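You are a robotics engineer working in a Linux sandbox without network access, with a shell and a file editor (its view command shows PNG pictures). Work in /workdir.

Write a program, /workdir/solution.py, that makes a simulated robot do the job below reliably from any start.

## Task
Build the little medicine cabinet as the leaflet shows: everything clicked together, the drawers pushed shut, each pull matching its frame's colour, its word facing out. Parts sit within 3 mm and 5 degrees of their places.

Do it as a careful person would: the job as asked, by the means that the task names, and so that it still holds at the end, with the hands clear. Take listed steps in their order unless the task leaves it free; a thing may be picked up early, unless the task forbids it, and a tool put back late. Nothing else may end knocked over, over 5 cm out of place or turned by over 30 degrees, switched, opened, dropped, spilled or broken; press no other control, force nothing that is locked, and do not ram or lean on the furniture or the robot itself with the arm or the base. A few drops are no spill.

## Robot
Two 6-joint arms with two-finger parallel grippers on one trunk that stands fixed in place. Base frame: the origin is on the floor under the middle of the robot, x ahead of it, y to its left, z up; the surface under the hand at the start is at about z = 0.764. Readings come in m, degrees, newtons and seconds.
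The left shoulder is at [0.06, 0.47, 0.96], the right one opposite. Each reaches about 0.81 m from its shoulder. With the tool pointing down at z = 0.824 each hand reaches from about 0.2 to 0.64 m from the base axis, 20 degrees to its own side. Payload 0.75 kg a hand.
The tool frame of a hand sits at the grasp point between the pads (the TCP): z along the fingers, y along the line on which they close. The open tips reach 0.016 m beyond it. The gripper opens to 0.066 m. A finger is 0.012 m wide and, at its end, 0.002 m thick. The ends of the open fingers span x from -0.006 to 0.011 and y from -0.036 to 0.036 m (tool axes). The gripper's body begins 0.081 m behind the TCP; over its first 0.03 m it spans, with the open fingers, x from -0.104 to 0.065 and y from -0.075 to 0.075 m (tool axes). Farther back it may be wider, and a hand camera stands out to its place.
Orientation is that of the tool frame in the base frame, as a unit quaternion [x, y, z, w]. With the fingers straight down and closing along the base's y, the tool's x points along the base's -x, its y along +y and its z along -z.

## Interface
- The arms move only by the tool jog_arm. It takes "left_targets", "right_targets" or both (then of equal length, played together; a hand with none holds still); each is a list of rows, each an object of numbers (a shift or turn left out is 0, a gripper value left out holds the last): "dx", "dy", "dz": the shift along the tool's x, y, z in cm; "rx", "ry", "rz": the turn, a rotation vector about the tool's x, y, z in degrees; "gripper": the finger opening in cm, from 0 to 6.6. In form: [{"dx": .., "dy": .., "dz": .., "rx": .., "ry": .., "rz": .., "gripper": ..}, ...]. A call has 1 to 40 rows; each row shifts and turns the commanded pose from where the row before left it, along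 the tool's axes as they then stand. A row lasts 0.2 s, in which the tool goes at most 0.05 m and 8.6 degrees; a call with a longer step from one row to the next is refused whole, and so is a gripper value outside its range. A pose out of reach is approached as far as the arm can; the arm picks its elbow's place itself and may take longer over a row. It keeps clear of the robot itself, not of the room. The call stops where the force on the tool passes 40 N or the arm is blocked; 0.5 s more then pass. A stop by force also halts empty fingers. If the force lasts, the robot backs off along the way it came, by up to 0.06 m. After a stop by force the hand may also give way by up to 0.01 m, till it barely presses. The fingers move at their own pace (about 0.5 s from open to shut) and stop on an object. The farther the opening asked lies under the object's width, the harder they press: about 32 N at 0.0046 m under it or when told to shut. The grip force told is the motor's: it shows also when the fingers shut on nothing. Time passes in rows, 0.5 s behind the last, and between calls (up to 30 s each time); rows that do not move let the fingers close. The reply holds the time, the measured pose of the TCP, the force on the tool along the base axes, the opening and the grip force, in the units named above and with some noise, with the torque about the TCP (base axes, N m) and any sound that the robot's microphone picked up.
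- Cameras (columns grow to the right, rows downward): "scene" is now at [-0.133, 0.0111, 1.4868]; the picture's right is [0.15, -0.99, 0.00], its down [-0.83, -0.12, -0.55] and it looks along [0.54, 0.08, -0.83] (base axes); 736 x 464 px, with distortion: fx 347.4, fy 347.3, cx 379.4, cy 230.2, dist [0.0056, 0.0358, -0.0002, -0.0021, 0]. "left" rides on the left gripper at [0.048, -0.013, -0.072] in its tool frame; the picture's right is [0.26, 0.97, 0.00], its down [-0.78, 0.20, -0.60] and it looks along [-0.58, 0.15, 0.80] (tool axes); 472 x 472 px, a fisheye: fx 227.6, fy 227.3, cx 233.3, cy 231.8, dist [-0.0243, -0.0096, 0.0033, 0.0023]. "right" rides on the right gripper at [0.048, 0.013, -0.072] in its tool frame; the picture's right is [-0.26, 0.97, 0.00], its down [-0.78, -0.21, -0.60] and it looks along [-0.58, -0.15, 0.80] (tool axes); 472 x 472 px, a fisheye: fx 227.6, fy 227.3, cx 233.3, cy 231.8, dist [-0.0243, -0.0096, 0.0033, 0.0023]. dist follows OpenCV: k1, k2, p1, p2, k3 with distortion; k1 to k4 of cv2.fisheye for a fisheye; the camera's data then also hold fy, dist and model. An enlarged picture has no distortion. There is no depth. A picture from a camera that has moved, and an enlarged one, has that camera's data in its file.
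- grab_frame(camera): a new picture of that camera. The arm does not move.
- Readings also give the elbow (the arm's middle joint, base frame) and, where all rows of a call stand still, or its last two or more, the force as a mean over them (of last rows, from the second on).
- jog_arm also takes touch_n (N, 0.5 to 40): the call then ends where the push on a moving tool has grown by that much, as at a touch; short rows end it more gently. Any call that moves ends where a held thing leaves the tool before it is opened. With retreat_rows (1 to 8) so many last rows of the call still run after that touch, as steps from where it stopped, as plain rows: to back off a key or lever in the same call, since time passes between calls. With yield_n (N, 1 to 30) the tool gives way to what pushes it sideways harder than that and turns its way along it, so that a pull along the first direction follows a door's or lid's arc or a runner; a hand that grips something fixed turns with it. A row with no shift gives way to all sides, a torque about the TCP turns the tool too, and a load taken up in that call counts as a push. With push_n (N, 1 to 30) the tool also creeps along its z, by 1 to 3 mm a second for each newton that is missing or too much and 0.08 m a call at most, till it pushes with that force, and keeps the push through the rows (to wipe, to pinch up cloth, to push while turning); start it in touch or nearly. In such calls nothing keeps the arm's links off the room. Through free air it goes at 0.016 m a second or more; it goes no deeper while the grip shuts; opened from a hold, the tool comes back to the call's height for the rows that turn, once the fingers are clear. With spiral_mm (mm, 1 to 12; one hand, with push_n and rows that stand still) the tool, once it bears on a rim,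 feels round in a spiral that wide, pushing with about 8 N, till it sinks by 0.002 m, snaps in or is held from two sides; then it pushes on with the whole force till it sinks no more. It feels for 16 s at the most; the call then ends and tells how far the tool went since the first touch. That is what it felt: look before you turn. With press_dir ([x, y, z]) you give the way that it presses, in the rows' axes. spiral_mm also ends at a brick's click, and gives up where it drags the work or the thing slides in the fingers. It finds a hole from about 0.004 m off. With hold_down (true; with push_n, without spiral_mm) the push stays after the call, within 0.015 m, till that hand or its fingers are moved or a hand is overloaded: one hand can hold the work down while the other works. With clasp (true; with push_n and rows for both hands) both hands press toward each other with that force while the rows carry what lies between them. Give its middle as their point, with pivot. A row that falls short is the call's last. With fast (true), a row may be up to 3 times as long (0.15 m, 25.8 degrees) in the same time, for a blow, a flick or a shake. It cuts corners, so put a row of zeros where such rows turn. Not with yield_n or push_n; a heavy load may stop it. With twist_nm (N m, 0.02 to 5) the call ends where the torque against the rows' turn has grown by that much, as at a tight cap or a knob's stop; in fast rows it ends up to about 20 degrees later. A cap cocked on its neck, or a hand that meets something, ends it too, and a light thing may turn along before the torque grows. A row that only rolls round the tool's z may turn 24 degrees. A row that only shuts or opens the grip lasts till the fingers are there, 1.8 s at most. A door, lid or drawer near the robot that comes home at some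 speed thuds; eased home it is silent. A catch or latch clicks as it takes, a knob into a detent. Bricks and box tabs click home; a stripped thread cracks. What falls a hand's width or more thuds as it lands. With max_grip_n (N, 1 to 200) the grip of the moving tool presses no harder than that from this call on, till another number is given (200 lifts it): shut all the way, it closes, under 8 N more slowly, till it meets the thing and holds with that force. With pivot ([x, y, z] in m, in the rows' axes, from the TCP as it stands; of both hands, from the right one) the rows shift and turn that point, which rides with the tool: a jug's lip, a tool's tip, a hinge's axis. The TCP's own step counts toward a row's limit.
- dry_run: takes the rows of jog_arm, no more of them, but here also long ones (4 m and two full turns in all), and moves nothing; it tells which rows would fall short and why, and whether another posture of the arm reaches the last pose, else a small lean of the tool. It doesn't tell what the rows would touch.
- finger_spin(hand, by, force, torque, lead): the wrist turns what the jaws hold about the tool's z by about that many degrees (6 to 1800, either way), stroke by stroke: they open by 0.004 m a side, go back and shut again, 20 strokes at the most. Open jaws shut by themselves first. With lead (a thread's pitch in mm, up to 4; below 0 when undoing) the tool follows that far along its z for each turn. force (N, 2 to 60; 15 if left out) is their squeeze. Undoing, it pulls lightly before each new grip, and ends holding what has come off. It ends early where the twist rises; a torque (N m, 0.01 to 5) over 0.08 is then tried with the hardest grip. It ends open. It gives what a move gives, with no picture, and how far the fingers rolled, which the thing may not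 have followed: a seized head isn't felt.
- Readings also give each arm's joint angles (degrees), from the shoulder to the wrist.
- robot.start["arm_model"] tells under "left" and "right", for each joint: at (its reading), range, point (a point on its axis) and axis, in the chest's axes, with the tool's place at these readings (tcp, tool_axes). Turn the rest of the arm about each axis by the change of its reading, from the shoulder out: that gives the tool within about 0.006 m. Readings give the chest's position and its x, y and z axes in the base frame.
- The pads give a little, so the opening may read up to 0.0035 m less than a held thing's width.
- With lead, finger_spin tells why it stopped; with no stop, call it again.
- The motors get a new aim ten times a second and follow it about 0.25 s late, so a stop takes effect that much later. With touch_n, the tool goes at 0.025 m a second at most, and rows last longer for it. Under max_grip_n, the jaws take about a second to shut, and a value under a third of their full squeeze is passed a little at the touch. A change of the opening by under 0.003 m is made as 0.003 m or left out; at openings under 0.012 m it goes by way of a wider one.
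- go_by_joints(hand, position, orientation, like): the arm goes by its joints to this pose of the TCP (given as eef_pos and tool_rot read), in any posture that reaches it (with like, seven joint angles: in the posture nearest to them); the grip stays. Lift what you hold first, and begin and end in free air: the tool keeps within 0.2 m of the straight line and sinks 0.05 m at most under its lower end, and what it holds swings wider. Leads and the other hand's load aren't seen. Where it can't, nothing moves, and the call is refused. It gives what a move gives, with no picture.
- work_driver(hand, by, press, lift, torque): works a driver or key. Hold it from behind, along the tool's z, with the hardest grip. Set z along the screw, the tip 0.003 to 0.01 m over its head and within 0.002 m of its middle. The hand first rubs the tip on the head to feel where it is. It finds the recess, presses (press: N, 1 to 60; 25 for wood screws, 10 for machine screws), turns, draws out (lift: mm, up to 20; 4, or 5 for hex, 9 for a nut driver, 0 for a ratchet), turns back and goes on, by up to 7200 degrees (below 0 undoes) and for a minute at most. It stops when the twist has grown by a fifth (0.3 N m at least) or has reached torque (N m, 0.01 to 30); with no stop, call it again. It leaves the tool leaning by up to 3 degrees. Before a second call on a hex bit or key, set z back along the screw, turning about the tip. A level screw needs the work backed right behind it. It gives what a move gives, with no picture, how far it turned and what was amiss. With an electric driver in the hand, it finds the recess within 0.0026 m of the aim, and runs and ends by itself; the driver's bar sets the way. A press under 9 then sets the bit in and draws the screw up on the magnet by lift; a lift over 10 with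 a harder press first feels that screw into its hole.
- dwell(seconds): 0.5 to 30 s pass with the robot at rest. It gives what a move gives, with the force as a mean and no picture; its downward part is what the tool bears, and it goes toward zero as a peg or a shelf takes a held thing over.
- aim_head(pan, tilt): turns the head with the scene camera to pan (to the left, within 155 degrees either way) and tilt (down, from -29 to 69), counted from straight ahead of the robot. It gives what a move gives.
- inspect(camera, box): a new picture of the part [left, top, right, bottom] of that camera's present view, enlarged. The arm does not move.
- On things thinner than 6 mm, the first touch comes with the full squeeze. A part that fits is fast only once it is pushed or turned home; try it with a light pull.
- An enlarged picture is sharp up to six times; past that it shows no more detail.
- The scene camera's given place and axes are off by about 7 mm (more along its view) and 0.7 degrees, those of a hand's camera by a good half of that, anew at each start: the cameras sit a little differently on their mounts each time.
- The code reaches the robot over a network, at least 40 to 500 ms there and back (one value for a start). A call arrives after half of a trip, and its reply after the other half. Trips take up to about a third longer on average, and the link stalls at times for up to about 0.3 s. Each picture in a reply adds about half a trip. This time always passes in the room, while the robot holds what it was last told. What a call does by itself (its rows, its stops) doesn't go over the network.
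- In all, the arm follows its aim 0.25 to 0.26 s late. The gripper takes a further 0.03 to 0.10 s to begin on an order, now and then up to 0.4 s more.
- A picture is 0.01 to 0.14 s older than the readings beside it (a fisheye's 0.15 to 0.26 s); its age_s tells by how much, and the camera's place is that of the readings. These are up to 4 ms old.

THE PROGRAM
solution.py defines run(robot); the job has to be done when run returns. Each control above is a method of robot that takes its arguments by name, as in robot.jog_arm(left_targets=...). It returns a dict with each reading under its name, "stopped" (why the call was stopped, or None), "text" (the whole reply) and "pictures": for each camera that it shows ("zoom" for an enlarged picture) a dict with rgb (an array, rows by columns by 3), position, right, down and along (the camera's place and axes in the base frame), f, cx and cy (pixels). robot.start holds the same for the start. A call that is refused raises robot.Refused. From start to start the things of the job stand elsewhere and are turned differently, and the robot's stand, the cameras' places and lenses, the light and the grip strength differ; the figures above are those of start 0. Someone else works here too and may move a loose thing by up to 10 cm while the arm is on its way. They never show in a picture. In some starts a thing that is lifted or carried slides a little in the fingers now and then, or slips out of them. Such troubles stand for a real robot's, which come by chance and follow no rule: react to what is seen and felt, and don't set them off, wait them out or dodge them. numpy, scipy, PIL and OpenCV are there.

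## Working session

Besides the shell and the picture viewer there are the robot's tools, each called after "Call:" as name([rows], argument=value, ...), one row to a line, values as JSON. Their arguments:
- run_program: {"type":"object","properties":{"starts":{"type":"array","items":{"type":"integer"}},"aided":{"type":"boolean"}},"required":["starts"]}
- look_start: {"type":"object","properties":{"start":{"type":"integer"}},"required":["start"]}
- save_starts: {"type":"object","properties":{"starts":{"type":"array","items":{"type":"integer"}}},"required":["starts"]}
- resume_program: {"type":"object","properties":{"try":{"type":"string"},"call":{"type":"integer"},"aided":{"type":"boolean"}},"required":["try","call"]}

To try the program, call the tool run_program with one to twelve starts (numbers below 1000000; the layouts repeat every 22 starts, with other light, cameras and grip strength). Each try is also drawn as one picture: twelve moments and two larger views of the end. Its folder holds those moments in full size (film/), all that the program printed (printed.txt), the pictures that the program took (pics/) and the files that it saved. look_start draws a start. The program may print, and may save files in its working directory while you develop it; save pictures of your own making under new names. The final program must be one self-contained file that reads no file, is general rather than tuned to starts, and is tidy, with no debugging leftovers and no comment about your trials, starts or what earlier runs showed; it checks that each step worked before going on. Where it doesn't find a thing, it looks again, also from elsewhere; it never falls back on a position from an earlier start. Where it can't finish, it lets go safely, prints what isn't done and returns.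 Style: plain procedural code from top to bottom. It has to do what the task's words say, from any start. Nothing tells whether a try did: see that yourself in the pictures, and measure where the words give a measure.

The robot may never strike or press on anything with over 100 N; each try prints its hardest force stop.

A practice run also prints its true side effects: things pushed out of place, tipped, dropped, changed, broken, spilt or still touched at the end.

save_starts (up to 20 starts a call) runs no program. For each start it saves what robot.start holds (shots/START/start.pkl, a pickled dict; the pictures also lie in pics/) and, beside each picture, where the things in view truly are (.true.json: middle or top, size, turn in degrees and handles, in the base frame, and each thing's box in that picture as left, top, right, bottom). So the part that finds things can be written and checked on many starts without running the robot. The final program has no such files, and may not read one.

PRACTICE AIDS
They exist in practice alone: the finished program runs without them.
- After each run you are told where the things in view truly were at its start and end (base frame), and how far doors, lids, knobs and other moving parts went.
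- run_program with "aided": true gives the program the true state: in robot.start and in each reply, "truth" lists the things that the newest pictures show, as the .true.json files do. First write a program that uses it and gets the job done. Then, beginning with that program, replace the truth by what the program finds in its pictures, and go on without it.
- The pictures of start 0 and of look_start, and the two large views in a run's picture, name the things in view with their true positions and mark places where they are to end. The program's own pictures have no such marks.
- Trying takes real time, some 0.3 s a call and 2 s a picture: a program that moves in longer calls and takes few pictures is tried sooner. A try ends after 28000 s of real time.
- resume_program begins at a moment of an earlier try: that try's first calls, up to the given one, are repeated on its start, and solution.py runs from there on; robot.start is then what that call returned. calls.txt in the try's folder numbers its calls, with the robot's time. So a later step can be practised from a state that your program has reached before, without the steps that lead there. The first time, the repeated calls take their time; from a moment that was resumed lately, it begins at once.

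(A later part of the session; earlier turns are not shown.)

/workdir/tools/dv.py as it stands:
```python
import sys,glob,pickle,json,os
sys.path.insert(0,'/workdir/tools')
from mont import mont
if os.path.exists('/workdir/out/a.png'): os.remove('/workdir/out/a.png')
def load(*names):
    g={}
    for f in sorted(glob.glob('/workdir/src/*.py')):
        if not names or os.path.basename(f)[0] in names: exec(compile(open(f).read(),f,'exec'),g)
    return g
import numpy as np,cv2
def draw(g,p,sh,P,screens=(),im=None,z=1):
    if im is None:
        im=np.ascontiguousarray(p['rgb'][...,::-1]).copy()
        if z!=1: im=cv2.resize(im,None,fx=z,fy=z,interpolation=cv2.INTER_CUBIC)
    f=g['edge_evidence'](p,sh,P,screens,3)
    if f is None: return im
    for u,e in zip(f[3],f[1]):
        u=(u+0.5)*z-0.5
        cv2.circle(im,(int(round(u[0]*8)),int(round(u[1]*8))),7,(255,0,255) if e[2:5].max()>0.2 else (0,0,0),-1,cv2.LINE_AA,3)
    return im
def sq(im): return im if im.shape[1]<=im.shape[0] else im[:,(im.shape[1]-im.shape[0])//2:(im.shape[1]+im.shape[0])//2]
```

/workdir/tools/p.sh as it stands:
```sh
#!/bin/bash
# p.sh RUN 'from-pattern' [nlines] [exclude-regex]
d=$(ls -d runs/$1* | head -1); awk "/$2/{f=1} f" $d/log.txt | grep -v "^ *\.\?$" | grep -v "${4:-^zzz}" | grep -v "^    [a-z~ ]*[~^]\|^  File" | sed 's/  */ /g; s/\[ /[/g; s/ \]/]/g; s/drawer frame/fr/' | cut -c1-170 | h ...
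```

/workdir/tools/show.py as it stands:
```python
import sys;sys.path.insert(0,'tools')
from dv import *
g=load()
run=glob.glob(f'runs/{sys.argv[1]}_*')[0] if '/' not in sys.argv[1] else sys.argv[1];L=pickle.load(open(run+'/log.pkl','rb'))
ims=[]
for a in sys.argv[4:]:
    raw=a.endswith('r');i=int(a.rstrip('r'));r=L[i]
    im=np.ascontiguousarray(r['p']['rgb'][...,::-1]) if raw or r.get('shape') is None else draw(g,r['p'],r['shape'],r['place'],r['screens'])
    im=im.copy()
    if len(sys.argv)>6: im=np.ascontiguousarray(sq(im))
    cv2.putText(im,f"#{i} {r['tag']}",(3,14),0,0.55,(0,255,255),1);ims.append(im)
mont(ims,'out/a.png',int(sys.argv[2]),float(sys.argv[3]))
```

```bash
cd /workdir && cat src/g_find.py src/h_plan.py
```

```text
# ---------------------------------------------------------------- finding the parts with the head's camera

BOARD = 773.0
WORK_AREA = block((200, 640), (-330, 660), (BOARD, BOARD + 50))
ON_FRONT, ON_BACK = spin((0, -90, 0)), spin((0, 90, 0))
RESTS = {"frame": [shift(z=55.3)], "top": [shift(z=5)], "drawer": [UPRIGHT],
         "handle": [UPRIGHT, shift(z=7.85) @ ON_FRONT],
         "pull": [shift(z=8) @ ON_FRONT, UPRIGHT, pose((0, 0, 21), turn((90, 0, 0)))]}
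COLOURS = ("blue", "green", "yellow")


def make_parts():
    kit = [(colour + " frame", frame_shape(colour)) for colour in COLOURS]
    kit += [("top", top_shape()), ("handle", handle_shape())]
    kit += [(count + " drawer", drawer_shape()) for count in ("first", "second", "third")]
    kit += [(colour + " pull", pull_shape(colour)) for colour in COLOURS]
    return {name: SimpleNamespace(name=name, kind=name.split()[-1], shape=shape, place=None, grip=None) for name, shape in kit}


def on_plane(picture, pixels, height):
    """Points at this height that an enlarged picture of the head's camera shows at these pixels."""
    rays = np.c_[(np.atleast_2d(pixels) - (picture["cx"], picture["cy"])) / picture["f"], np.ones(len(np.atleast_2d(pixels)))]
    rays = rays @ state.head[:3, :3].T
    return state.head[:3, 3] + rays * (height - state.head[2, 3]) / rays[:, 2:]


def find_board(picture):
    """Corners of the wooden board."""
    wood = cv2.morphologyEx(np.uint8(colour_maps(picture)["wood"] > 0.5), cv2.MORPH_OPEN, np.ones((5, 5), np.uint8))
    count, labels, stats, _ = cv2.connectedComponentsWithStats(cv2.morphologyEx(wood, cv2.MORPH_CLOSE, np.ones((9, 9), np.uint8)))
    if count < 2:
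        raise Stuck("the kit's board is not in view")
    pixels = np.argwhere(labels == 1 + stats[1:, cv2.CC_STAT_AREA].argmax())[:, ::-1]
    corners = cv2.boxPoints(cv2.minAreaRect(np.float32(on_plane(picture, pixels, BOARD)[:, :2])))
    return np.c_[corners, np.full(4, BOARD)]


def inside_board(points):
    """How far points lie within the board's outline."""
    edges = unit(np.roll(state.board, -1, 0) - state.board)
    inward = np.cross(Z, edges)
    inward *= np.sign(inward[0] @ (state.board.mean(0) - state.board[0]))
    return (points @ inward.T - (state.board * inward).sum(1)).min(-1)


def resting_trust(place, across, upright):
    """How far a thing that rests on the board may be from a guess, along and about each of its own axes."""
    vertical = np.abs(place[2, :3]) > 0.7
    return np.r_[np.where(vertical, upright[0], across[0]), np.where(vertical, across[1], upright[1])]


def guesses_at(picture, part, pixel):
    """The poses in which the part's outline best covers a patch of its colour."""
    to_camera, middle = inv(state.head), middle_of(part.shape)
    size = norm(np.ptp(around(part.shape, UPRIGHT, 0), axis=0))
    guesses = []
    for rest in RESTS[part.kind]:
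        row = []
        for yaw in range(0, 180 if part.kind in ("top", "pull") else 360, 10):
            place = shift(z=BOARD) @ spin(yaw * Z) @ rest
            height = apply(place, middle)[2]
            place[:3, 3] += on_plane(picture, pixel, height)[0] - apply(place, middle)
            seen, score = centre_by_colour(picture, part.shape, to_camera @ place, 0.3 * size)
            place[:3, 3] += on_plane(picture, project(picture, apply(seen, middle)), height)[0] - apply(place, middle)
            row.append((score, place))
        scores = np.array([score for score, _ in row])
        guesses += [guess for k, guess in enumerate(row) if guess[0] >= scores.take(range(k - 3, k + 4), mode="wrap").max()]
    return [place for _, place in sorted(guesses, key=lambda guess: -guess[0])[:5]]


def search(parts):
    """Looks for parts all over the board. Those that are not found get no place."""
    for part in parts:
        part.place = None
    wide = photograph("scene", apply(inv(state.head), WORK_AREA))
    state.board = find_board(wide)
    height, width = wide["rgb"].shape[:2]
    near = inside_board(on_plane(wide, np.argwhere(np.ones((height, width)))[:, ::-1], BOARD + 12)).reshape(height, width)
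    per_mm = wide["f"] / norm(state.board.mean(0) - state.head[:3, 3])
    for kinds, radius, margin in ((("frame",), 35, 20), (("drawer", "top"), 35, 0), (("handle",), 8, 60), (("pull",), 6, 60)):
        for colour in sorted({part.shape["colours"][0] for part in parts if part.kind in kinds}):
            wanted = [part for part in parts if part.kind in kinds and part.shape["colours"][0] == colour]
            unexplained = colour_maps(wide)[colour] * (near > -margin)
            for _ in range(len(wanted) + 4):
                for shape, place in known_things():
                    for mask in silhouettes(wide, shape, inv(state.head) @ place).values():
                        unexplained = unexplained * (1 - cv2.dilate(mask, np.ones((5, 5), np.uint8)))
                _, strength, _, pixel = cv2.minMaxLoc(cv2.GaussianBlur(unexplained, (0, 0), radius * per_mm))
                missing = {part.kind: part for part in wanted[::-1] if part.place is None}
                if not missing or strength < 0.2:
                    break
                if not identify(wide, pixel, missing.values()):
                    cv2.circle(unexplained, pixel, int(1.5 * radius * per_mm + 5), 0, -1)


def known_things(but=None):
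    return [(part.shape, part.place) for part in state.parts.values() if part.place is not None and part is not but]


def identify(wide, pixel, parts):
    """Takes a close look at a patch of colour and gives the part that fits it its place."""
    guesses = [(part, guess) for part in parts for guess in guesses_at(wide, part, pixel)]
    part, guess = guesses[0]
    picture = photograph("scene", around(part.shape, inv(state.head) @ guess, 22))
    fits = []
    for part, guess in guesses:
        trust = resting_trust(guess, (20, 20), state.head_doubt)
        spread = resting_trust(guess, (5, 10) if part.kind in ("handle", "pull") else (12, 6), (3, 0.7))
        fits.append((*look("scene", part.shape, guess, spread, known_things(), picture, trust)[:2], part))
    place, share, part = max(fits, key=lambda fit: fit[1])
    if share > 0.6:
        part.place, part.picture = right_way_round(picture, state.head, part, place), picture
    return share > 0.6


def right_way_round(picture, camera, part, place):
    """Of the poses in which a pull has the same outline, the one that its seam, holes and word show."""
    if part.kind != "pull":
        return place
    middle = pose(middle_of(part.shape))
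    spots = np.array(block(np.arange(-6, 6.1, 0.4), np.arange(-18, 18.1, 0.6), (-10.6, 10.6))
                     + block((-8, 8), np.arange(-18, 18.1, 0.6), np.arange(-8.4, 8.5, 0.4)))
    faces = np.where(np.abs(spots) == (8, 0.1, 10.6), np.sign(spots), 0)
    view = inv(camera) @ place @ middle
    pixels = project(picture, apply(view, spots))
    facing = (faces * unit(inv(view)[:3, 3] - spots)).sum(1)
    shade = -np.log(sample(picture["rgb"].astype(np.float32), pixels).sum(1) + 30)
    weight = np.where(facing > 0.2, facing, 0)
    for face in np.unique(faces, axis=0):
        on_face = (faces == face).all(1)
        shade[on_face] -= np.median(shade[on_face])
    options = []
    for flip in (UPRIGHT, spin(180 * X), spin(180 * Y), spin(180 * Z)):
        x, y, z = (apply(flip, spots) + middle[:3, 3]).T
        holes = (z < 0.1) & (np.abs(x) < 3) & (np.abs(np.abs(y) - 11) < 3)
        seam = np.exp(-((z - 9.5) / 0.6) ** 2)
        word = (x < -7.9) & (np.abs(z - 13.5) < 2.3) & (np.abs(y) < 16)
        misfit = np.clip(shade, -0.15, 0.6) - 0.5 * holes - 0.25 * seam - 0.35 * word
        options.append((weight @ misfit ** 2, place @ middle @ flip @ inv(middle)))
    note("faces", sorted(round(cost / weight.sum() * 1000, 1) for cost, _ in options))
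    return min(options, key=lambda option: option[0])[1]


def level_head():
    """Corrects the height and tilt of the head's camera so that the large parts stand level on the board."""
    large = [part for part in state.parts.values() if part.kind in ("frame", "top", "drawer") and part.place is not None]
    centre = state.board.mean(0)

    def correction(values):
        return pose(centre + values[0] * Z, turn((*values[1:], 0))) @ pose(-centre)

    def misfit(values):
        feet = [correction(values) @ part.place @ inv(RESTS[part.kind][0]) for part in large]
        return np.r_[np.ravel([(foot[2, 3] - BOARD, *(200 * foot[2, :2])) for foot in feet]), values / (10, 1, 1)]

    fix = correction(least_squares(misfit, np.zeros(3), loss="soft_l1").x)
    state.head, state.head_doubt = fix @ state.head, (0.7, 0.4)
    state.board = apply(fix, state.board) * (1, 1, 0) + BOARD * Z
    for part in large:
        foot = fix @ part.place @ inv(RESTS[part.kind][0])
        ray = (foot - state.head)[:3, 3]
        guess = pose(foot[:3, 3] + ray * (BOARD - foot[2, 3]) / ray[2], turn(heading(foot) * Z)) @ RESTS[part.kind][0]
        trust = resting_trust(guess, (20, 20), state.head_doubt)
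        part.place = look("scene", part.shape, guess, resting_trust(guess, (3, 2), (1, 0.4)), known_things(part), part.picture, trust)[0]
        part.picture = None



def refresh():
    """Checks with the head's camera that the parts are where they were, and looks for those that are not."""
    wide, lost = photograph("scene", apply(inv(state.head), WORK_AREA)), []
    for part in state.parts.values():
        if part.place is None or not is_there("scene", wide, part):
            lost.append(part)
    note("lost", [part.name for part in lost])
    if lost:
        search(lost)


def is_there(camera, picture, part):
    """Whether a picture shows the part in its place, or cannot show it."""
    to_camera = inv(eye(camera))
    screens = [(shape, to_camera @ place) for shape, place in known_things(part)]
    found = edge_evidence(picture, part.shape, to_camera @ part.place, screens, 3)
    if found is None or found[2].sum() < 30:
        return True
    share = (found[1].max(1) > 0.2).sum() / found[2].sum()
    note("there", part.name, share)
    return share > 0.55

# ---------------------------------------------------------------- keeping clear

FAR = 30.0
PARKED = np.array([0, -25, 112, 0, 93, 0.0])


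def distance(shape, points):
    """How near points come to a shape (never more than they truly do, and at most FAR)."""
    if "planes" not in shape:
        shape["planes"] = np.concatenate(shape["solids"])
        shape["starts"] = np.cumsum([0] + [len(planes) for planes in shape["solids"][:-1]])
        shape["bounds"] = around(shape, UPRIGHT, FAR)[[0, -1]]
    points = points[((points > shape["bounds"][0]) & (points < shape["bounds"][1])).all(1)]
    if len(points) == 0:
        return FAR
    heights = points @ shape["planes"][:, :3].T + shape["planes"][:, 3]
    return min(FAR, np.maximum.reduceat(heights, shape["starts"], axis=1).min())


def room_for(shape, place, things):
    """How near a shape comes to any of the things."""
    room = FAR
    for other, other_place in things:
        relative = inv(other_place) @ place
        room = min(room, distance(other, apply(relative, shape["edges"][:, :3])),
                   distance(shape, apply(inv(relative), other["edges"][:, :3])))
    return room


def room_over_board(points):
    """Tall things may stand beside and behind the board: how near points come to that space."""
    funnel = inside_board(points) + 22 + 0.35 * (points[:, 2] - BOARD)
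    return np.maximum(funnel, state.board[:, 0].mean() - points[:, 0]).min()


def room_over_stand(points):
    """How near points come to the plate on which the arms stand."""
    return np.maximum(points[..., 0] - 192, points[..., 2] - 837).min(-1)


def room_for_arm(hand, q, opening, things):
    place, shape = true_tool(hand, q), hand_shape(opening)
    elbow, wrist, _ = arm_points(hand, q)
    forearm = np.linspace(wrist, elbow, 12)
    room = min(room_for(shape, place, things), room_over_board(apply(place, np.concatenate(shape["corners"]))),
               room_over_stand(apply(place, shape["edges"][:, :3])),
               apply(place, np.concatenate(shape["corners"][2:]))[:, 2].min() - BOARD)
    for other, other_place in things:
        low, high = around(other, UPRIGHT, 0)[[0, -1]]
        points = apply(inv(other_place), forearm)
        room = min(room, norm(points - np.clip(points, low, high), axis=1).min() - 42)
    return room


def room_on_way(hand, q):
    """Free room round the arm and what it carries."""
    load, place, opening = state.held[hand], true_tool(hand, q), round(state.gap[hand])
    things = known_things(load) + [(hand_shape(66), tool(other_hand(hand)))]
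    room = min(room_for_arm(hand, q, opening, things), place[2, 3] + 16 * place[2, 2] - BOARD)
    if load is not None:
        place = place @ inv(load.grip)
        corners = around(load.shape, place, 0)
        room = min(room, room_for(load.shape, place, things), room_over_board(corners), room_over_stand(corners),
                   corners[:, 2].min() - BOARD)
    return room


def raised(hand, q, height, inward):
    place = true_tool(hand, q)
    way = height * Z + inward * unit((SHOULDER[hand] - place[:3, 3]) * (1, 1, 0))
    return np.clip(joints_to(hand, pose(way) @ place), LOW + 4, HIGH - 4)


def travel(hand, goal, opening=None):
    """Moves through free air to these joint angles, by the shortest way that keeps well clear."""
    start = state.joints[hand]
    heights = [tool_at(hand, q)[2, 3] for q in (start, goal)]
    ways = [[goal]]
    for level in (870, 910, 960, 1010, 1060, 1110):
        ways += [[raised(hand, q, max(level - height, 0), inward) for q, height in zip((start, goal), heights)] + [goal]
                 for inward in (0, 60, 130) if level > min(heights)]
    ends = [(true_tool(hand, q)[:3, 3], room_on_way(hand, q)) for q in (start, goal)]
    best = None
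    for way in ways:
        path = [start]
        for q in way:
            path += straight_path(hand, path[-1], q, 25, 6) + [q]
        cost = len(path)
        for q in path[1:-1]:
            if best is not None and cost > best[0]:
                break
            wanted = min(22, *(room + 0.25 * norm(true_tool(hand, q)[:3, 3] - end) for end, room in ends))
            cost += 0.3 * max(wanted - room_on_way(hand, q), 0) ** 2
        if best is None or cost < best[0]:
            best = cost, path
        if best[0] == len(best[1]):
            break
    note("travel", hand, len(best[1]), best[0] - len(best[1]))
    if best[0] - len(best[1]) > 400:
        raise Stuck(f"the {hand} arm finds no clear way")
    follow(hand, best[1][1:], opening)


# ---------------------------------------------------------------- choosing grasps

def grasp_at(point, approach, closing, depth):
    """The tool's pose with a point between its pads, `depth` behind the fingertips."""
    return pose(point, np.c_[np.cross(closing, approach), closing, approach]) @ shift(-3.5, 0, depth - 16)


@cache
def grasps_of(name):
    """The ways to hold a part: the tool's pose on it, the width held, the opening to come with, and a cost."""
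    part = state.parts[name]
    slight, wide = range(-30, 31, 15), range(-50, 51, 10)
    if part.kind == "frame":
        holds = [((0, y, -8), Y, -Z, slight, 14, 4, 24, 0) for y in (-54, 54)] + [((56, 0, -8), X, -Z, slight, 14, 4, 24, 0.3)]
    elif part.kind == "top":
        holds = [((k, 53.85 * side, 11), Y, -Z, slight, 4.5, 4.3, 22, abs(k) / 50) for side in (-1, 1) for k in (-28, 0, 28)]
        holds += [((55.85 * side, k, 11), X, -Z, slight, 4.5, 4.3, 22, abs(k) / 50) for side in (-1, 1) for k in (-28, 0, 28)]
    elif part.kind == "drawer":
        holds = [((x, y, 29), Y, -Z, wide, 10, 2.8, 20, 0) for x in (14, 22, 32, 45) for y in (-49.6, 49.6)]
        holds += [((x, 0, z), X, -Z, slight, 10, 3, 20, 0.3) for x, z in ((108.8, 25), (-1.6, 33))]
    elif part.kind == "handle":
        holds = [((0, 0, 35.6), X, -Z, wide, 8, 15, 34, 0)]
    else:
        holds = [((0, 0, 10.6), Y, -Z, np.add.outer(range(0, 360, 90), (0, 20, 42, 48, 70)).ravel(), 3, 42, 56, 0),
                 ((0, 0, 10.6), X, -Z, range(0, 360, 30), 4, 16, 28, 0.5),
                 ((0, 0, 10.6), Z, X, range(0, 360, 30), 4, 21, 33, 0.5)]
    grasps = [SimpleNamespace(pose=grasp_at(point, turn(angle * axis) @ approach, side * axis, depth),
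                              width=width, opening=opening, cost=cost)
              for point, axis, approach, angles, depth, width, opening, cost in holds for angle in angles for side in (-1, 1)]
    return [grasp for grasp in grasps if room_for(hand_shape(grasp.opening), grasp.pose, [(part.shape, UPRIGHT)]) > 1.2]


def strain(hand, tools, opening=56):
    """How awkward it is for an arm to have its tool in these poses."""
    q = joints_to(hand, tools)
    tight = np.maximum((15, 15, 25, 25, 22, 25) - np.minimum(q - LOW, HIGH - q), 0) / 20
    cost = (tight ** 2).sum(-1) + (q[..., 3] / 130) ** 2 + (q[..., 5] / 260) ** 2 + 1.5 * (1 + tools[..., 2, 2])
    body = np.concatenate(hand_shape(opening)["corners"][4:]) @ np.swapaxes(tools[..., :3, :3], -1, -2) + tools[..., None, :3, 3]
    return np.where(within_limits(q, 5) & (body[..., 2].min(-1) > BOARD + 4) & (room_over_stand(body) > 3), cost, np.inf)


def approach_cost(hand, target, opening, back, things):
    """What speaks against having the tool in a pose and moving it away by each of the ways `back`."""
    q = joints_to(hand, np.array([pose(way) @ target for way in [0 * Z] + back]))
    if not within_limits(q, 1).all():
        return np.inf
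    room = min(room_for_arm(hand, angles, opening, things) for angles in q)
    return np.inf if room < 2.5 else 0.1 * max(12 - room, 0)


def free_spots(part, things):
    """Poses in which the part can rest on the board, well clear of the other things."""
    low, high = state.board.min(0), state.board.max(0)
    free = np.ones((1200, 1200), np.uint8)
    for shape, place in things:
        corners = apply(place, np.concatenate(shape["corners"]))[:, 1::-1] + (400, 0)
        cv2.fillConvexPoly(free, cv2.convexHull(np.int32(corners)), 0)
    free = cv2.distanceTransform(free, cv2.DIST_L2, 5)
    step = 25 if part.kind in ("frame", "top", "drawer") else 40
    points = np.array(block(np.arange(low[0], high[0], step), np.arange(low[1], high[1], step), [BOARD]))
    spots = []
    for rest in RESTS[part.kind][:2]:
        for yaw in range(0, 360, 30):
            place = spin(yaw * Z) @ pose(apply(rest, middle_of(part.shape)) * (-1, -1, 0)) @ rest
            outline = points[:, None] + apply(place, part.shape["edges"][::5, :3])
            room = np.minimum(inside_board(outline) + 5, sample(free, outline[..., 1::-1] + (400, 0))).min(1)
            spots += [pose(point) @ place for point in points[room > 15]]
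    return spots


def plan(part, goals, things):
    """The first move that brings a part to one of the goals, setting it down on the way if the grip has to change.

    A goal has a place, the way by which the part would leave it, and a cost. Returns the hand,
    the grasp, where to put the part, the goal if that is one, and the cost of all moves.
    """
    grasps = grasps_of(part.name)
    holds = [(hand, grasp) for hand in SHOULDER for grasp in grasps]
    checked = set()
    for moves in (1, 2, 3):
        if moves < 3:
            places = np.array([part.place] + [goal.place for goal in goals] + (free_spots(part, things) if moves > 1 else []))
            tools = places[:, None] @ np.array([grasp.pose for grasp in grasps])
            cost = np.hstack([strain(hand, tools) for hand in SHOULDER]) + [grasp.cost for _, grasp in holds]
            is_goal = (np.arange(len(places)) - 1) // len(goals) == 0
            cost[is_goal] += [[goal.cost] for goal in goals]
            checked.clear()
        for _ in range(1500):
            value, choices = np.where(is_goal, 0.0, np.inf), []
            for _ in range(moves):
                onward = cost + value[:, None]
                total = cost + onward.min(0)
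                choices.append((total.argmin(1), onward.argmin(0)))
                start_value, value = total[0].min(), np.where(is_goal, np.inf, total.min(1))
            if start_value == np.inf:
                break
            route, here = [], 0
            for hold_from, place_for in choices[::-1]:
                hold = hold_from[here]
                route += [(here, hold), (place_for[hold], hold)]
                here = place_for[hold]
            fresh = [stop for stop in route if stop not in checked]
            if not fresh:
                note("plan", part.name, moves, start_value, len(checked), [(holds[h][0], np.int32((places[p] @ holds[h][1].pose)[:3, 3]).tolist(), np.int32(joints_to(holds[h][0], places[p] @ holds[h][1].pose)).tolist()) for p, h in route[:2]])
                return *holds[route[0][1]], places[route[1][0]], goals[route[1][0] - 1] if moves == 1 else None, start_value + 5 * moves
            for index, hold in fresh:
                checked.add((index, hold))
                hand, grasp = holds[hold]
                target = places[index] @ grasp.pose
                way_out = goals[index - 1].way_out if is_goal[index] else 35 * Z
                back = [-30 * target[:3, 2], way_out / 2, way_out]
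                cost[index, hold] += approach_cost(hand, target, grasp.opening, back, things)
    raise Stuck(f"no way found to take the {part.name} to its place")
```

```bash
cd /workdir && cat src/i_hand.py src/j_fit.py
```

```text
# ---------------------------------------------------------------- getting ready

def park(hand):
    if np.abs(state.joints[hand] - PARKED).max() > 4:
        travel(hand, PARKED)


def survey():
    """Finds all parts with the head's camera, the arms out of its way."""
    parts = list(state.parts.values())
    search([part for part in parts if part.kind in ("frame", "drawer", "top")])
    level_head()
    search([part for part in parts if part.kind in ("handle", "pull")])
    for part in parts:
        note("found", part.name, None if part.place is None else part.place[:3, 3], None if part.place is None else turn_vector(part.place))


def get_to_know(hand):
    """Looks at the board from several sides to learn where the hand and its camera truly are."""
    places = sorted((place[:3, 3] for _, place in known_things()), key=lambda point: norm(point - SHOULDER[hand]))
    mounted = False
    for index, roll, lean in ((1, 0, -10), (3, 50, 10), (5, -40, 0), (2, 20, 25), (4, -20, -20), (0, 0, 10)):
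        way = (places[index % len(places)] - SHOULDER[hand]) * (1, 1, 0)
        point = SHOULDER[hand] * (1, 1, 0) + unit(way) * np.clip(norm(way) - 30, 330, 500) + (BOARD + 170) * Z
        view = pose(point, turn(np.degrees(np.arctan2(way[1], way[0])) * Z) @ turn((180 - lean) * Y)) @ spin(roll * Z)
        travel(hand, joints_to(hand, view), 66)
        mounted = mounted or find_mount(hand)
        take_bearings(hand)
        if mounted and len(state.sightings[hand]) >= 3:
            return
    raise Stuck(f"the {hand} hand's camera does not find the parts")


def prepare():
    for hand in SHOULDER:
        follow(hand, joint_path(hand, state.joints[hand], PARKED))
    take_readings(state.robot.aim_head(pan=14, tilt=50))
    state.lens["scene"] = photograph("scene")
    state.head, state.head_doubt = camera_pose(state.lens["scene"]), (8, 1)
    survey()
    for hand in SHOULDER:
        get_to_know(hand)
        park(hand)


# ---------------------------------------------------------------- taking and setting down

def hover(hand, target, way, opening=None):
    """Brings the hand near a pose and makes sure of where it is."""
    park(other_hand(hand))
    travel(hand, np.clip(joints_to(hand, pose(way) @ target), LOW, HIGH))
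    if opening is not None:
        set_grip(hand, opening)
    take_bearings(hand)


def look_at_load(hand, spread=(3, 3), picture=None):
    """Measures how the held part sits in the fingers."""
    part = state.held[hand]
    if state.gap[hand] < part.width - 3.5 or state.gap[hand] < 0.8 or state.gap[hand] > part.width + 3:
        raise Stuck(f"the {part.name} is not in the fingers")
    free = np.abs(part.grip[:3, :3])
    trust = np.r_[free @ (6, 1.5, 6), free @ (2, 8, 2)]
    place, share, _ = look(hand, part.shape, tool(hand) @ inv(part.grip), spread, hand_and_load(hand)[:1], picture, trust)
    if share < 0.5:
        raise Stuck(f"the {part.name} is not seen in the fingers")
    part.place, part.grip = place, inv(place) @ tool(hand)


def pick(hand, part, grasp):
    back = -(part.place @ grasp.pose)[:3, 2]
    hover(hand, part.place @ grasp.pose, 45 * unit(back + Z), grasp.opening)
    trust = resting_trust(part.place, (20, 20), (2, 1))
    place, share, _ = look(hand, part.shape, part.place, (4, 3), known_things(part) + hand_and_load(hand), None, trust)
    if share < 0.6:
        raise Stuck(f"the {part.name} is not where it was")
    part.place = place
    target = place @ grasp.pose
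    move_through(hand, [pose(18 * back) @ target])
    for _ in range(3):
        if norm(move_through(hand, [target], 5)) < 1.5:
            break
    set_grip(hand, 0)
    note("gap", state.gap[hand])
    part.grip, part.width = inv(place) @ tool(hand), grasp.width
    part.grip[:3, 3] -= part.grip[:3, 1] * (part.grip[:3, 1] @ (part.grip - grasp.pose)[:3, 3])
    state.held[hand] = part
    glide(hand, 45 * Z, free=False)
    look_at_load(hand)
    note("grip", gap_between(grasp.pose, part.grip))


def let_go(hand, opening):
    """Opens the fingers and takes them away."""
    part = state.held[hand]
    part.place = tool(hand) @ inv(part.grip)
    set_grip(hand, opening)
    state.held[hand] = None
    glide(hand, -38 * tool(hand)[:3, 2] + 8 * Z, 6)


def set_down(hand, place, opening):
    part = state.held[hand]
    hover(hand, place @ part.grip, 40 * Z)
    look_at_load(hand)
    follow(hand, straight_path(hand, state.joints[hand], above(hand, place @ part.grip, 5), 8))
    lower(hand, (tool(hand) @ inv(part.grip) - place)[2, 3] + 2)
    let_go(hand, opening)
    trust = resting_trust(place, (20, 20), (2, 1))
    part.place, share, _ = look(hand, part.shape, place, (4, 4), known_things(part) + hand_and_load(hand), None, trust)
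    if share < 0.6:
        raise Stuck(f"the {part.name} is not where it was set down")


def fetch(part, goals):
    """Takes a part in a grip with which it can be brought to one of the goals."""
    for _ in range(5):
        hand, grasp, place, goal, _ = plan(part, goals, known_things(part))
        pick(hand, part, grasp)
        if goal is not None:
            return hand, grasp, goal
        set_down(hand, place, grasp.opening)
        note("save", "set down")
    raise Stuck(f"the {part.name} cannot be taken the right way")


# ---------------------------------------------------------------- fitting parts together

# How far from its seat a part first meets the cabinet, and how far it may then be off to the side.
ENTRY = {"frame": (5.3, 0.7), "top": (5, 0.7), "handle": (9.7, 0.6), "pull": (8.6, 0.4)}


def cabinet():
    return state.parts["blue frame"]


def about_point(covariance, shape, place):
    """The covariance of a shape's pose, for the origin of the frame in which the shape has that place."""
    lever = carried(place @ pose(middle_of(shape)))
    return lever @ covariance @ lever.T


def watch(hand, part, goal):
    """Brings a free hand's camera to where it sees, from the side, a part meet the cabinet."""
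    things = known_things() + [(hand_shape(round(state.gap[other_hand(hand)])), tool(other_hand(hand)))]
    corners = apply(goal, part.shape["edges"][::len(part.shape["edges"]) // 25, :3])
    point, side = apply(goal, middle_of(part.shape) * (part.kind != "drawer")), np.sign(-SHOULDER[hand][1])
    options = []
    for yaw, slope, reach, dip in product((45, 60, 75, 90), (15, 25, 35, 45), (200, 250, 300), (26, 40, 55)):
        swing = turn((heading(goal if part.kind in ("drawer", "pull") else UPRIGHT) + side * yaw) * Z)
        camera = point - reach * swing @ turn(slope * Y) @ X
        view = pose(camera, swing @ turn((90 + slope + dip) * Y)) @ pose(-state.mount[hand][:3, 3])
        options.append((strain(hand, view) + abs(yaw - 70) / 40 + slope / 40 + reach / 200, camera, view))
    best = np.inf, None
    for cost, camera, view in sorted(options, key=lambda option: option[0]):
        if cost >= best[0]:
            break
        screens = [solid @ inv(place) for shape, place in things if shape is not part.shape for solid in shape["solids"]]
        cost += 3 * np.mean(first_hit(screens, camera, corners)[0] < 0.97)
        cost += 0.3 * max(25 - room_for_arm(hand, joints_to(hand, view), 66, things), 0)
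        if cost < best[0]:
            best = cost, view
    if best[1] is None:
        return False
    note("watch", hand, best[0], np.int32(best[1][:3, 3]), np.int32(joints_to(hand, best[1])))
    travel(hand, joints_to(hand, best[1]), 66)
    take_bearings(hand)
    return True


def sight(hand, cameras, goal, seat, base):
    """Corrects the pose that the held part is to get, and its grip, from how the cameras see it beside its base."""
    part = state.held[hand]
    shape, base_seat, others = base
    pictures = {}
    for camera in cameras:
        points = np.r_[around(part.shape, part.place, 10), around(part.shape, goal, 16)]
        pictures[camera] = photograph(camera, apply(inv(eye(camera)), points))
    known = cabinet().place @ seat
    relative, bases = inv(goal) @ part.place, {}
    for spread in ((4, 4), (1.5, 1.5)):
        information, pull = np.diag(np.repeat((6.0, 5.0), 3) ** -2), np.zeros(6)
        for camera, picture in pictures.items():
            seen_goal = bases.get(camera, goal if camera == hand else known)
            seen = seen_goal @ moved(relative, inv(information) @ pull)
            screens = [(other_shape, seen_goal @ inv(seat) @ place) for other_shape, place in others]
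            screens += hand_and_load(hand)[:1] if camera == hand else [(hand_shape(round(state.gap[hand])), seen @ part.grip)]
            found, share, base_doubt = look(camera, shape, seen_goal @ inv(seat) @ base_seat, (spread[0], 1), screens + [(part.shape, seen)], picture, (6, 1.5))
            if share < 0.55:
                continue
            bases[camera] = found @ inv(base_seat) @ seat
            seen, share, part_doubt = look(camera, part.shape, bases[camera] @ inv(seen_goal) @ seen, spread, screens + [(shape, found)], picture, (6, 5))
            if share < 0.55:
                continue
            ray = np.r_[seen[:3, :3].T @ (seen - eye(camera))[:3, 3], 0, 0, 0]
            doubt = about_point(part_doubt, part.shape, UPRIGHT) + about_point(base_doubt, shape, inv(seen) @ found)
            doubt += np.diag(np.repeat((0.2, 0.3), 3) ** 2) + np.outer(ray, ray) * 0.004 ** 2
            gap = gap_between(relative, inv(bases[camera]) @ seen)
            note("sight", camera, gap, np.sqrt(np.diag(doubt)))
            information += inv(doubt)
            pull += inv(doubt) @ gap
        if not pull.any():
            raise Stuck(f"the place for the {part.name} is not seen")
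        relative = moved(relative, inv(information) @ pull)
    note("relative", gap_between(UPRIGHT, relative), np.sqrt(np.diag(inv(information))))
    held = pose(rotation=goal[:3, :3] @ relative[:3, :3])
    held[:3, 3] = (tool(hand) - held @ part.grip)[:3, 3]
    part.place, part.grip = held, inv(held) @ tool(hand)
    return held @ inv(relative)


def drop_in(hand, seat, base):
    """Lowers the held part onto its base till it has caught there."""
    part, goal = state.held[hand], cabinet().place @ seat
    entry, fine = ENTRY[part.kind]
    hover(hand, goal @ part.grip, (entry + 22) * Z)
    cameras = [other_hand(hand)] * watch(other_hand(hand), part, shift(z=entry) @ goal) + ["scene"] + [hand] * (part.kind == "pull")
    goal = sight(hand, cameras, goal, seat, base)
    for _ in range(6):
        follow(hand, straight_path(hand, state.joints[hand], joints_to(hand, shift(z=entry + 14) @ goal @ part.grip), 8))
        follow(hand, straight_path(hand, state.joints[hand], above(hand, shift(z=entry) @ goal @ part.grip, 5), 4))
        goal = sight(hand, cameras, goal, seat, base)
        note("truth", part.name.split()[0], "blue drawer frame")
        foot = inv(part.grip) @ shift(z=-50 * (part.kind == "frame"))
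        line_up(hand, shift(z=entry) @ goal @ part.grip, foot, fine)
        lower(hand, (part.place - goal)[2, 3] - entry + 6)
        note("lowered", gap_between(shift(z=entry) @ goal, part.place), state.force[hand])
        goal = sight(hand, cameras, goal, seat, base)
        note("truth", part.name.split()[0], "blue drawer frame")
        miss = gap_between(shift(z=entry) @ goal, part.place)
        if miss[2] < -2 and norm(miss[:2]) < 2.5:
            return
    raise Stuck(f"the {part.name} does not go into its place")


def slide_in(hand, seat, base, short):
    """Carries the held drawer into its frame, till it is `short` of being shut."""
    part, seat = state.held[hand], seat @ shift(z=1.8)
    goal = cabinet().place @ seat
    hover(hand, goal @ shift(x=-126) @ part.grip, 4 * Z)
    cameras = [other_hand(hand)] * watch(other_hand(hand), part, goal @ shift(x=-115)) + ["scene", hand]
    goal = sight(hand, cameras, goal, seat, base)
    for _ in range(8):
        move_through(hand, [goal @ shift(x=x) @ part.grip for x in (-126, -115)], 5)
        goal = sight(hand, cameras, goal, seat, base)
        miss = gap_between(goal @ shift(x=-5), part.place @ shift(x=110))
        note("miss", miss)
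        if np.abs(miss[1:3]).max() > 1.5 or norm(miss[3:]) > 1.5:
            continue
        move_through(hand, [goal @ shift(x=-102) @ part.grip], 2, free=False)
        note("truth", "small drawer", "blue drawer frame")
        move_through(hand, [goal @ shift(x=-short) @ part.grip], 4, free=False)
        note("truth", "small drawer", "blue drawer frame")
        return
    raise Stuck(f"the {part.name} does not go into its frame")


def fingertip_pose(point, direction, back):
    """The hand and tool pose that best bring the shut fingertips to a point, along a direction, from `back` before it."""
    tips, options = np.concatenate(finger_shape(0)["corners"]), []
    for lean, yaw, roll in product(range(0, 61, 10), range(0, 360, 15), range(0, 360, 45)):
        approach = turn(yaw * Z) @ turn(-lean * Y) @ -Z
        if (lean or not yaw) and approach @ direction > 0.3:
            target = grasp_at(point, approach, turn(roll * approach) @ turn(yaw * Z) @ Y, 0)
            target = pose(-((apply(target, tips[tips[:, 2] > 0]) - point) @ direction).max() * direction) @ target
            options += [(strain(hand, target) + 3 * (1 - approach @ direction), hand, target) for hand in SHOULDER]
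    best = np.inf, None, None
    for cost, hand, target in sorted(options, key=lambda option: option[0]):
        if cost >= best[0]:
            break
        cost += approach_cost(hand, pose(-5 * direction) @ target, 0, [-back * direction / 2, -back * direction], known_things())
        if cost < best[0]:
            best = cost, hand, target
    note("fingertip", best[1], best[0], best[1] and np.int32(joints_to(best[1], best[2])), best[1] and best[2][:3, 2])
    return best[1:]


def press_from_above(part):
    """Presses on the middle of a frame's floor, or of the top, till it snaps in."""
    hand, target = fingertip_pose(apply(part.place, (0, 0, -46.5 if part.kind == "frame" else 2.5)), -Z, 60)
    if hand is None:
        raise Stuck(f"no hand reaches the {part.name} to press on it")
    hover(hand, target, 75 * Z, 0)
    move_through(hand, [shift(z=8) @ target])
    lower(hand, (tool(hand) - target)[2, 3] + 3)
    press(hand, -Z, 30)
    glide(hand, 75 * Z)


def push_in(part, seat, out):
    """Pushes a drawer that stands `out` in by its front, as far as the hand can. Returns what is left."""
    inward = cabinet().place[:3, 0]
    for left in (0, 0.3 * out, 0.6 * out):
        part.place = cabinet().place @ seat @ shift(x=-left)
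        hand, target = fingertip_pose(apply(part.place, (-3.3, 0, 26)), inward, out - left + 12)
        if hand is not None:
            break
    else:
        raise Stuck(f"no hand reaches the {part.name} to push it shut")
    part.place = cabinet().place @ seat @ shift(x=-out)
    start = pose((left - out - 12) * inward) @ target
    hover(hand, start, 30 * Z - 5 * inward, 0)
    move_through(hand, [start], 6)
    note("truth", "small drawer", "blue drawer frame")
    move_through(hand, [pose(-4 * inward) @ target], 4, free=False)
    note("pushed", (tool(hand) - target)[:3, 3], state.force[hand])
    note("truth", "small drawer", "blue drawer frame")
    move_through(hand, [pose(2 * inward) @ target], 1.5, free=False)
    note("pushed", (tool(hand) - target)[:3, 3], state.force[hand])
    part.place = cabinet().place @ seat @ shift(x=-left)
    glide(hand, -20 * inward + 20 * Z)
    return left


def look_again(part, guess, screens, spread=(4, 2)):
    place, share, _ = look("scene", part.shape, guess, spread, screens, None, resting_trust(guess, (20, 20), (1, 0.5)))
    if share < 0.6:
        raise Stuck(f"the {part.name} is not where it should be")
    return place


def goals_for(part, seat):
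    """Where the hand may let a part go. A drawer that is left far out tips, unless the board is close below it."""
    place = cabinet().place
    if part.kind == "drawer":
        return [SimpleNamespace(seat=seat, place=place @ seat @ shift(x=-short), way_out=(short - 126) * place[:3, 0], cost=short / 30, short=short)
                for short in (34, 44, 54, 66, 80) if short < 60 or seat[2, 3] < 0]
    return [SimpleNamespace(seat=turned, place=place @ turned, way_out=35 * Z, cost=0)
            for turned in [seat] + [seat @ spin(180 * Z)] * (part.kind in ("top", "handle"))]


def add(part, seat, base_name=None):
    """Fits a part to the cabinet."""
    hand, grasp, goal = fetch(part, goals_for(part, seat))
    seat = goal.seat
    state.snapped = False
    if part.kind == "drawer":
        slide_in(hand, seat, (cabinet().shape, UPRIGHT, []), goal.short)
    elif part.kind == "pull":
        drop_in(hand, seat, (*state.built[base_name], [built for name, built in state.built.items() if name != base_name]))
    else:
        drop_in(hand, seat, (cabinet().shape, UPRIGHT, []))
    if part.kind in ("handle", "pull"):
        press(hand, -Z, 24)
    let_go(hand, grasp.opening)
    note("truth", part.kind, "blue drawer frame")
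    if part.kind in ("frame", "top"):
        part.place = shift(z=2) @ cabinet().place @ seat
        press_from_above(part)
    if part.kind == "drawer":
        out = goal.short
        while out > 0:
            out = push_in(part, seat, out)
    part.place = cabinet().place @ seat
    note("truth", part.kind, "blue drawer frame")
    if not state.snapped and part.kind != "drawer":
        raise Stuck(f"the {part.name} did not click in")
    park(other_hand(hand))
    park(hand)
    state.built[part.name] = part.shape, seat
    del state.parts[part.name]
    cabinet().shape = join(state.built.values())
    cabinet().place = look_again(cabinet(), cabinet().place, known_things(cabinet()))
```

```bash
cd /workdir && python3 tools/show.py 026 3 1 43 44 45 46 47; tools/p.sh 026 'blue pull' 60 'xxxx' | tail -50
```

```text
 . at [0.26 -1.12 -2.44] [0.04 -0.05 -0.07]
 . at [-0.62 1.19 -3.55] [0.37 -0.17 -0.01]
 . at [-0.52 0.98 -3.14] [0.26 -0.17 -0.03]
 . gap 2.0
 . at [0.14 1.91 -3.77] [0.68 -0.1 -0.24]
 ~left white #2 0.93 [-0.1 -0.1 0.7 0.2 0.3 0.4]
 . grip [-1.63 -0.01 2.83 0.05 0.11 0.16]
 . travel left 33 177.61
 . watch right 3.27 [295 13 828] [56 30 101 50 26 -76]
 . travel right 29 0.0
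 ~right blue/green/red/white/yellow #3 0.71 [-1.1 6.6 -1. -0.2 -0.1 -1.]
 . errors right [1.58 0.15 -0.33 -4.36 -0.32 4.63 9.39 5.07 -0.99] shift [0.82 -0.11 -0.51 0.04 -0.11 -0.07]
 ~right blue/green/red/white/yellow #4 0.73 [-0.8 0.9 0.9 -0.2 0.1 -0.5]
 ~right white #5 0.65 [-1.1 -3. -2.4 -0.1 1.4 -1.8]
 . sight right [-1.06 -3. -2.43 -0.14 1.36 -1.75] [0.56 1.82 0.66 0.47 0.41 0.63]
 ~scene blue/green/red/white/yellow #6 0.87 [1. 0.3 -0.7 0. -0.2 -0.]
 ~scene white #7 0.97 [-1.2 2.5 1.2 0.4 1.1 1.7]
 . sight scene [-2.11 -0.25 -1.19 0.28 2.44 -0.11] [3.42 1.81 5.41 1.95 0.98 1.52]
 ~left blue/green/red/white/yellow #8 0.92 [0.3 0.1 0.3 -0.2 -0.1 -0.3]
 ~left white #9 0.90 [-0.4 -0.5 2.2 0.4 1.2 1.8]
 . sight left [-1.48 -0.69 -0.65 0.34 2.66 0.3] [3.98 3.33 5.11 1.1 1.53 1.25]
 ~right blue/green/red/white/yellow #10 0.73 [0. 0. 0. -0. -0. -0.]
 ~right white #11 0.66 [0. -3.2 0.4 -0.3 -0.2 -1.2]
 . sight right [0.01 -3.23 0.4 -0.25 -0.21 -1.15] [0.55 1.82 0.66 0.47 0.41 0.63]
 ~scene blue/green/red/white/yellow #12 0.87 [0.1 0. -0.1 -0. 0. -0.]
 ~scene white #13 0.97 [-1.2 2.5 1.3 0.4 1.1 1.7]
 . sight scene [-1.08 -0.44 1.59 0.15 0.85 0.52] [3.42 1.81 5.4 1.95 0.98 1.51]
 ~left blue/green/red/white/yellow #14 0.92 [-0.1 -0.1 0.2 -0. -0.1 -0.1]
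 ~left white #15 0.90 [-0.2 -0.9 2.1 0.5 1.2 1.9]
 . sight left [-0.38 -1.21 2.11 0.25 1.12 1.05] [4.07 3.32 5.18 1.1 1.53 1.25]
 . relative [-127.39 -0.92 1.39 0.12 1.29 -0.13] [0.44 0.62 0.53 0.4 0.34 0.35]
 . at [-0.51 -0.39 -1.84] [0.25 -0.16 -0.24]
 ~right blue/green/red/white/yellow #16 0.68 [-0.5 0.6 0.5 -0.1 0.1 -0.6]
 ~right white #17 0.62 [1.5 0.6 -0.1 0.1 -0. 0.]
 . sight right [1.47 0.64 -0.07 0.08 -0.02 0.05] [0.59 1.81 0.69 0.46 0.42 0.6]
 ~scene blue/green/red/white/yellow #18 0.86 [0.9 0.2 -0.5 0. -0.2 -0.]
 ~scene white #19 0.89 [-1.1 -0.3 -0.3 0.3 0.8 0.9]
 . sight scene [0.39 0.27 -0.34 0.4 0.79 0.99] [3.43 1.71 5.48 1.98 1.01 1.49]
 ~left blue/green/red/white/yellow #20 0.91 [-2.7 0.4 -1.3 -0.2 0.1 -0.2]
 ~left white #21 0.91 [1.1 -1.4 -0.2 0.1 0.9 0.3]
 . sight left [2.04 -1.2 -0.34 0.15 0.97 0.85] [3.14 2.99 4.34 0.9 1.46 1.21]
 ~right blue/green/red/white/yellow #22 0.67 [0. 0. -0. -0. -0. -0.]
 ~right white #23 0.63 [0.5 0.5 -0. 0.1 -0.1 -0.4]
 . sight right [0.55 0.52 -0.04 0.08 -0.14 -0.42] [0.59 1.81 0.69 0.46 0.42 0.6]
 ~scene blue/green/red/white/yellow #24 0.86 [0. 0. -0.1 -0. 0. -0.]
 ~scene white #25 0.89 [-1. -0.4 -0.2 0.4 0.8 1.]
 . sight scene [-0.49 0.12 -0.27 0.43 0.64 0.63] [3.42 1.7 5.47 1.97 1.01 1.46]
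 ~left blue/green/red/white/yellow #26 0.89 [-0.7 0.2 0.5 -0.3 0.1 -0.1]
 ~left white #27 0.91 [1.9 -1.6 -1.1 0.4 0.8 0.4]
 . sight left [1.96 -1.52 -1.19 0.39 0.72 0.46] [3.32 2.97 4.47 0.87 1.45 1.21]
```

View /workdir/out/a.png

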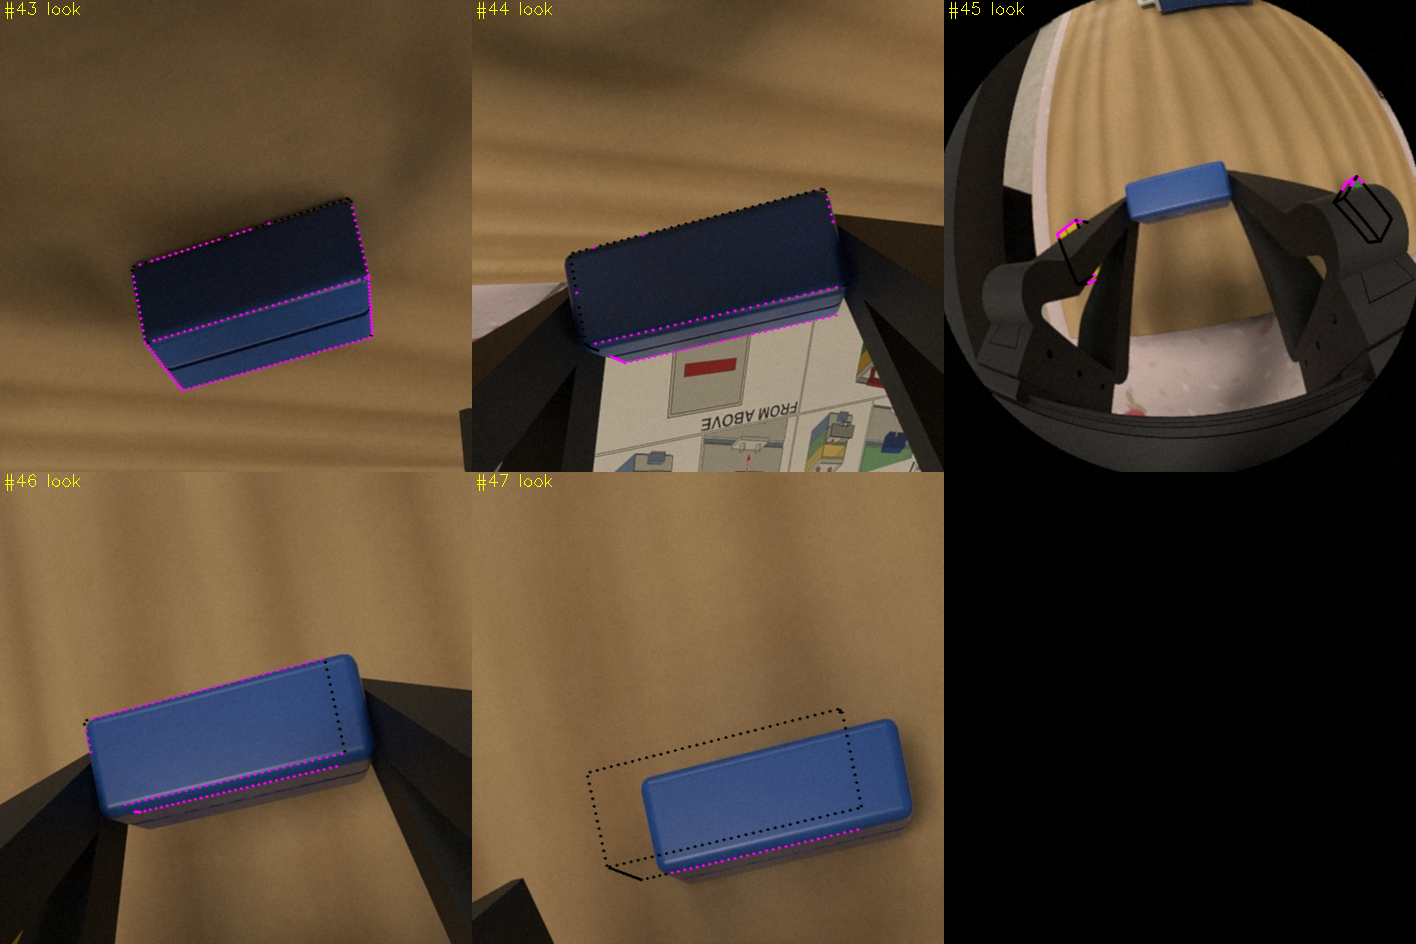

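```bash
cd /workdir && tail -32 runs/026*/log.txt; cat tools/show.py
```

```text
     true blue drawer frame [0.444, 0.221, 0.801] -89.0 0
     true small drawer [0.43, 0.221, 0.803] -89.0 0
     true green drawer frame [0.444, 0.221, 0.852] -89.0 0
     true yellow drawer frame [0.444, 0.221, 0.902] -89.0 0
  . travel left 25 0.0
  ~scene blue/green/red/white/yellow #41 0.85 [-0.3  0.   0.5  0.   0.1 -0.1]
== first drawer call 267 t=0
  . there blue frame 0.8
  . there second drawer 0.83
  . there third drawer 0.78
  . there blue pull 0.87
  . there green pull 0.89
  . there yellow pull 0.87
  . lost []
  . plan blue pull 2 6.26 129 [('right', [424, -44, 792], [51, 35, 107, -140, 13, 148]), ('right', [371, -88, 790], [37, 31, 112, 83, 32, 55])]
  . travel right 32 0.0
  ~right blue/green/red/white/yellow #42 0.48 [-0.4 -0.8  1.6 -0.3  0.2 -0.2]
  ~right blue #43 1.05 [ 0.3 -0.1 -4.1 -0.1 -1.6  0.1]
  . at [1.67 1.33 3.18] [ 0.19 -0.46  0.1 ]
  . at [0.24 0.11 1.73] [-0.11 -0.25 -0.16]
  . at [ 0.83 -0.74  0.07] [ 0.18 -0.04  0.04]
  . gap 41.3
  . at [ 1.3 -0.5 -0.4] [0.23 0.07 0.03]
  ~right blue #44 0.76 [ 0.6 -0.3 -1.8 -1.2 -1.1  0.3]
  . grip [ 0.78 -0.15 -1.09 -0.86  1.04 -0.54]
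  . travel right 43 2.52
  ~right green/yellow #45 0.62 [ 40.1   4.1 -18.9  -0.2  -3.1  -0.7]
  . errors right [ 1.76  0.33 -0.24 -4.37 -0.7   4.76 10.31  3.47  0.5 ] shift [-1.8   0.13 -0.54 -0.06 -0.32  0.13]
  ~right blue #46 0.92 [-5.7 -3.4 -7.2  0.4  8.4 -0. ]
  . at [ 0.27 -0.03 -1.07] [-0.   -0.13 -0.13]
  ~right blue #47 0.20 [ 8.3 -0.8 -0.3  0.   0.3 -0.8]
Traceback (most recent call last): | line 1613, in run | line 1632, in main | line 1626, in steps | line 1536, in add | line 1324, in fetch | line 1314, in set_down | <run_path>.Stuck: the blue pull is not where it was set down | 
import sys;sys.path.insert(0,'tools')
from dv import *
g=load()
run=glob.glob(f'runs/{sys.argv[1]}_*')[0] if '/' not in sys.argv[1] else sys.argv[1];L=pickle.load(open(run+'/log.pkl','rb'))
ims=[]
for a in sys.argv[4:]:
    raw=a.endswith('r');i=int(a.rstrip('r'));r=L[i]
    im=np.ascontiguousarray(r['p']['rgb'][...,::-1]) if raw or r.get('shape') is None else draw(g,r['p'],r['shape'],r['place'],r['screens'])
    im=im.copy()
    if len(sys.argv)>6: im=np.ascontiguousarray(sq(im))
    cv2.putText(im,f"#{i} {r['tag']}",(3,14),0,0.55,(0,255,255),1);ims.append(im)
mont(ims,'out/a.png',int(sys.argv[2]),float(sys.argv[3]))
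```

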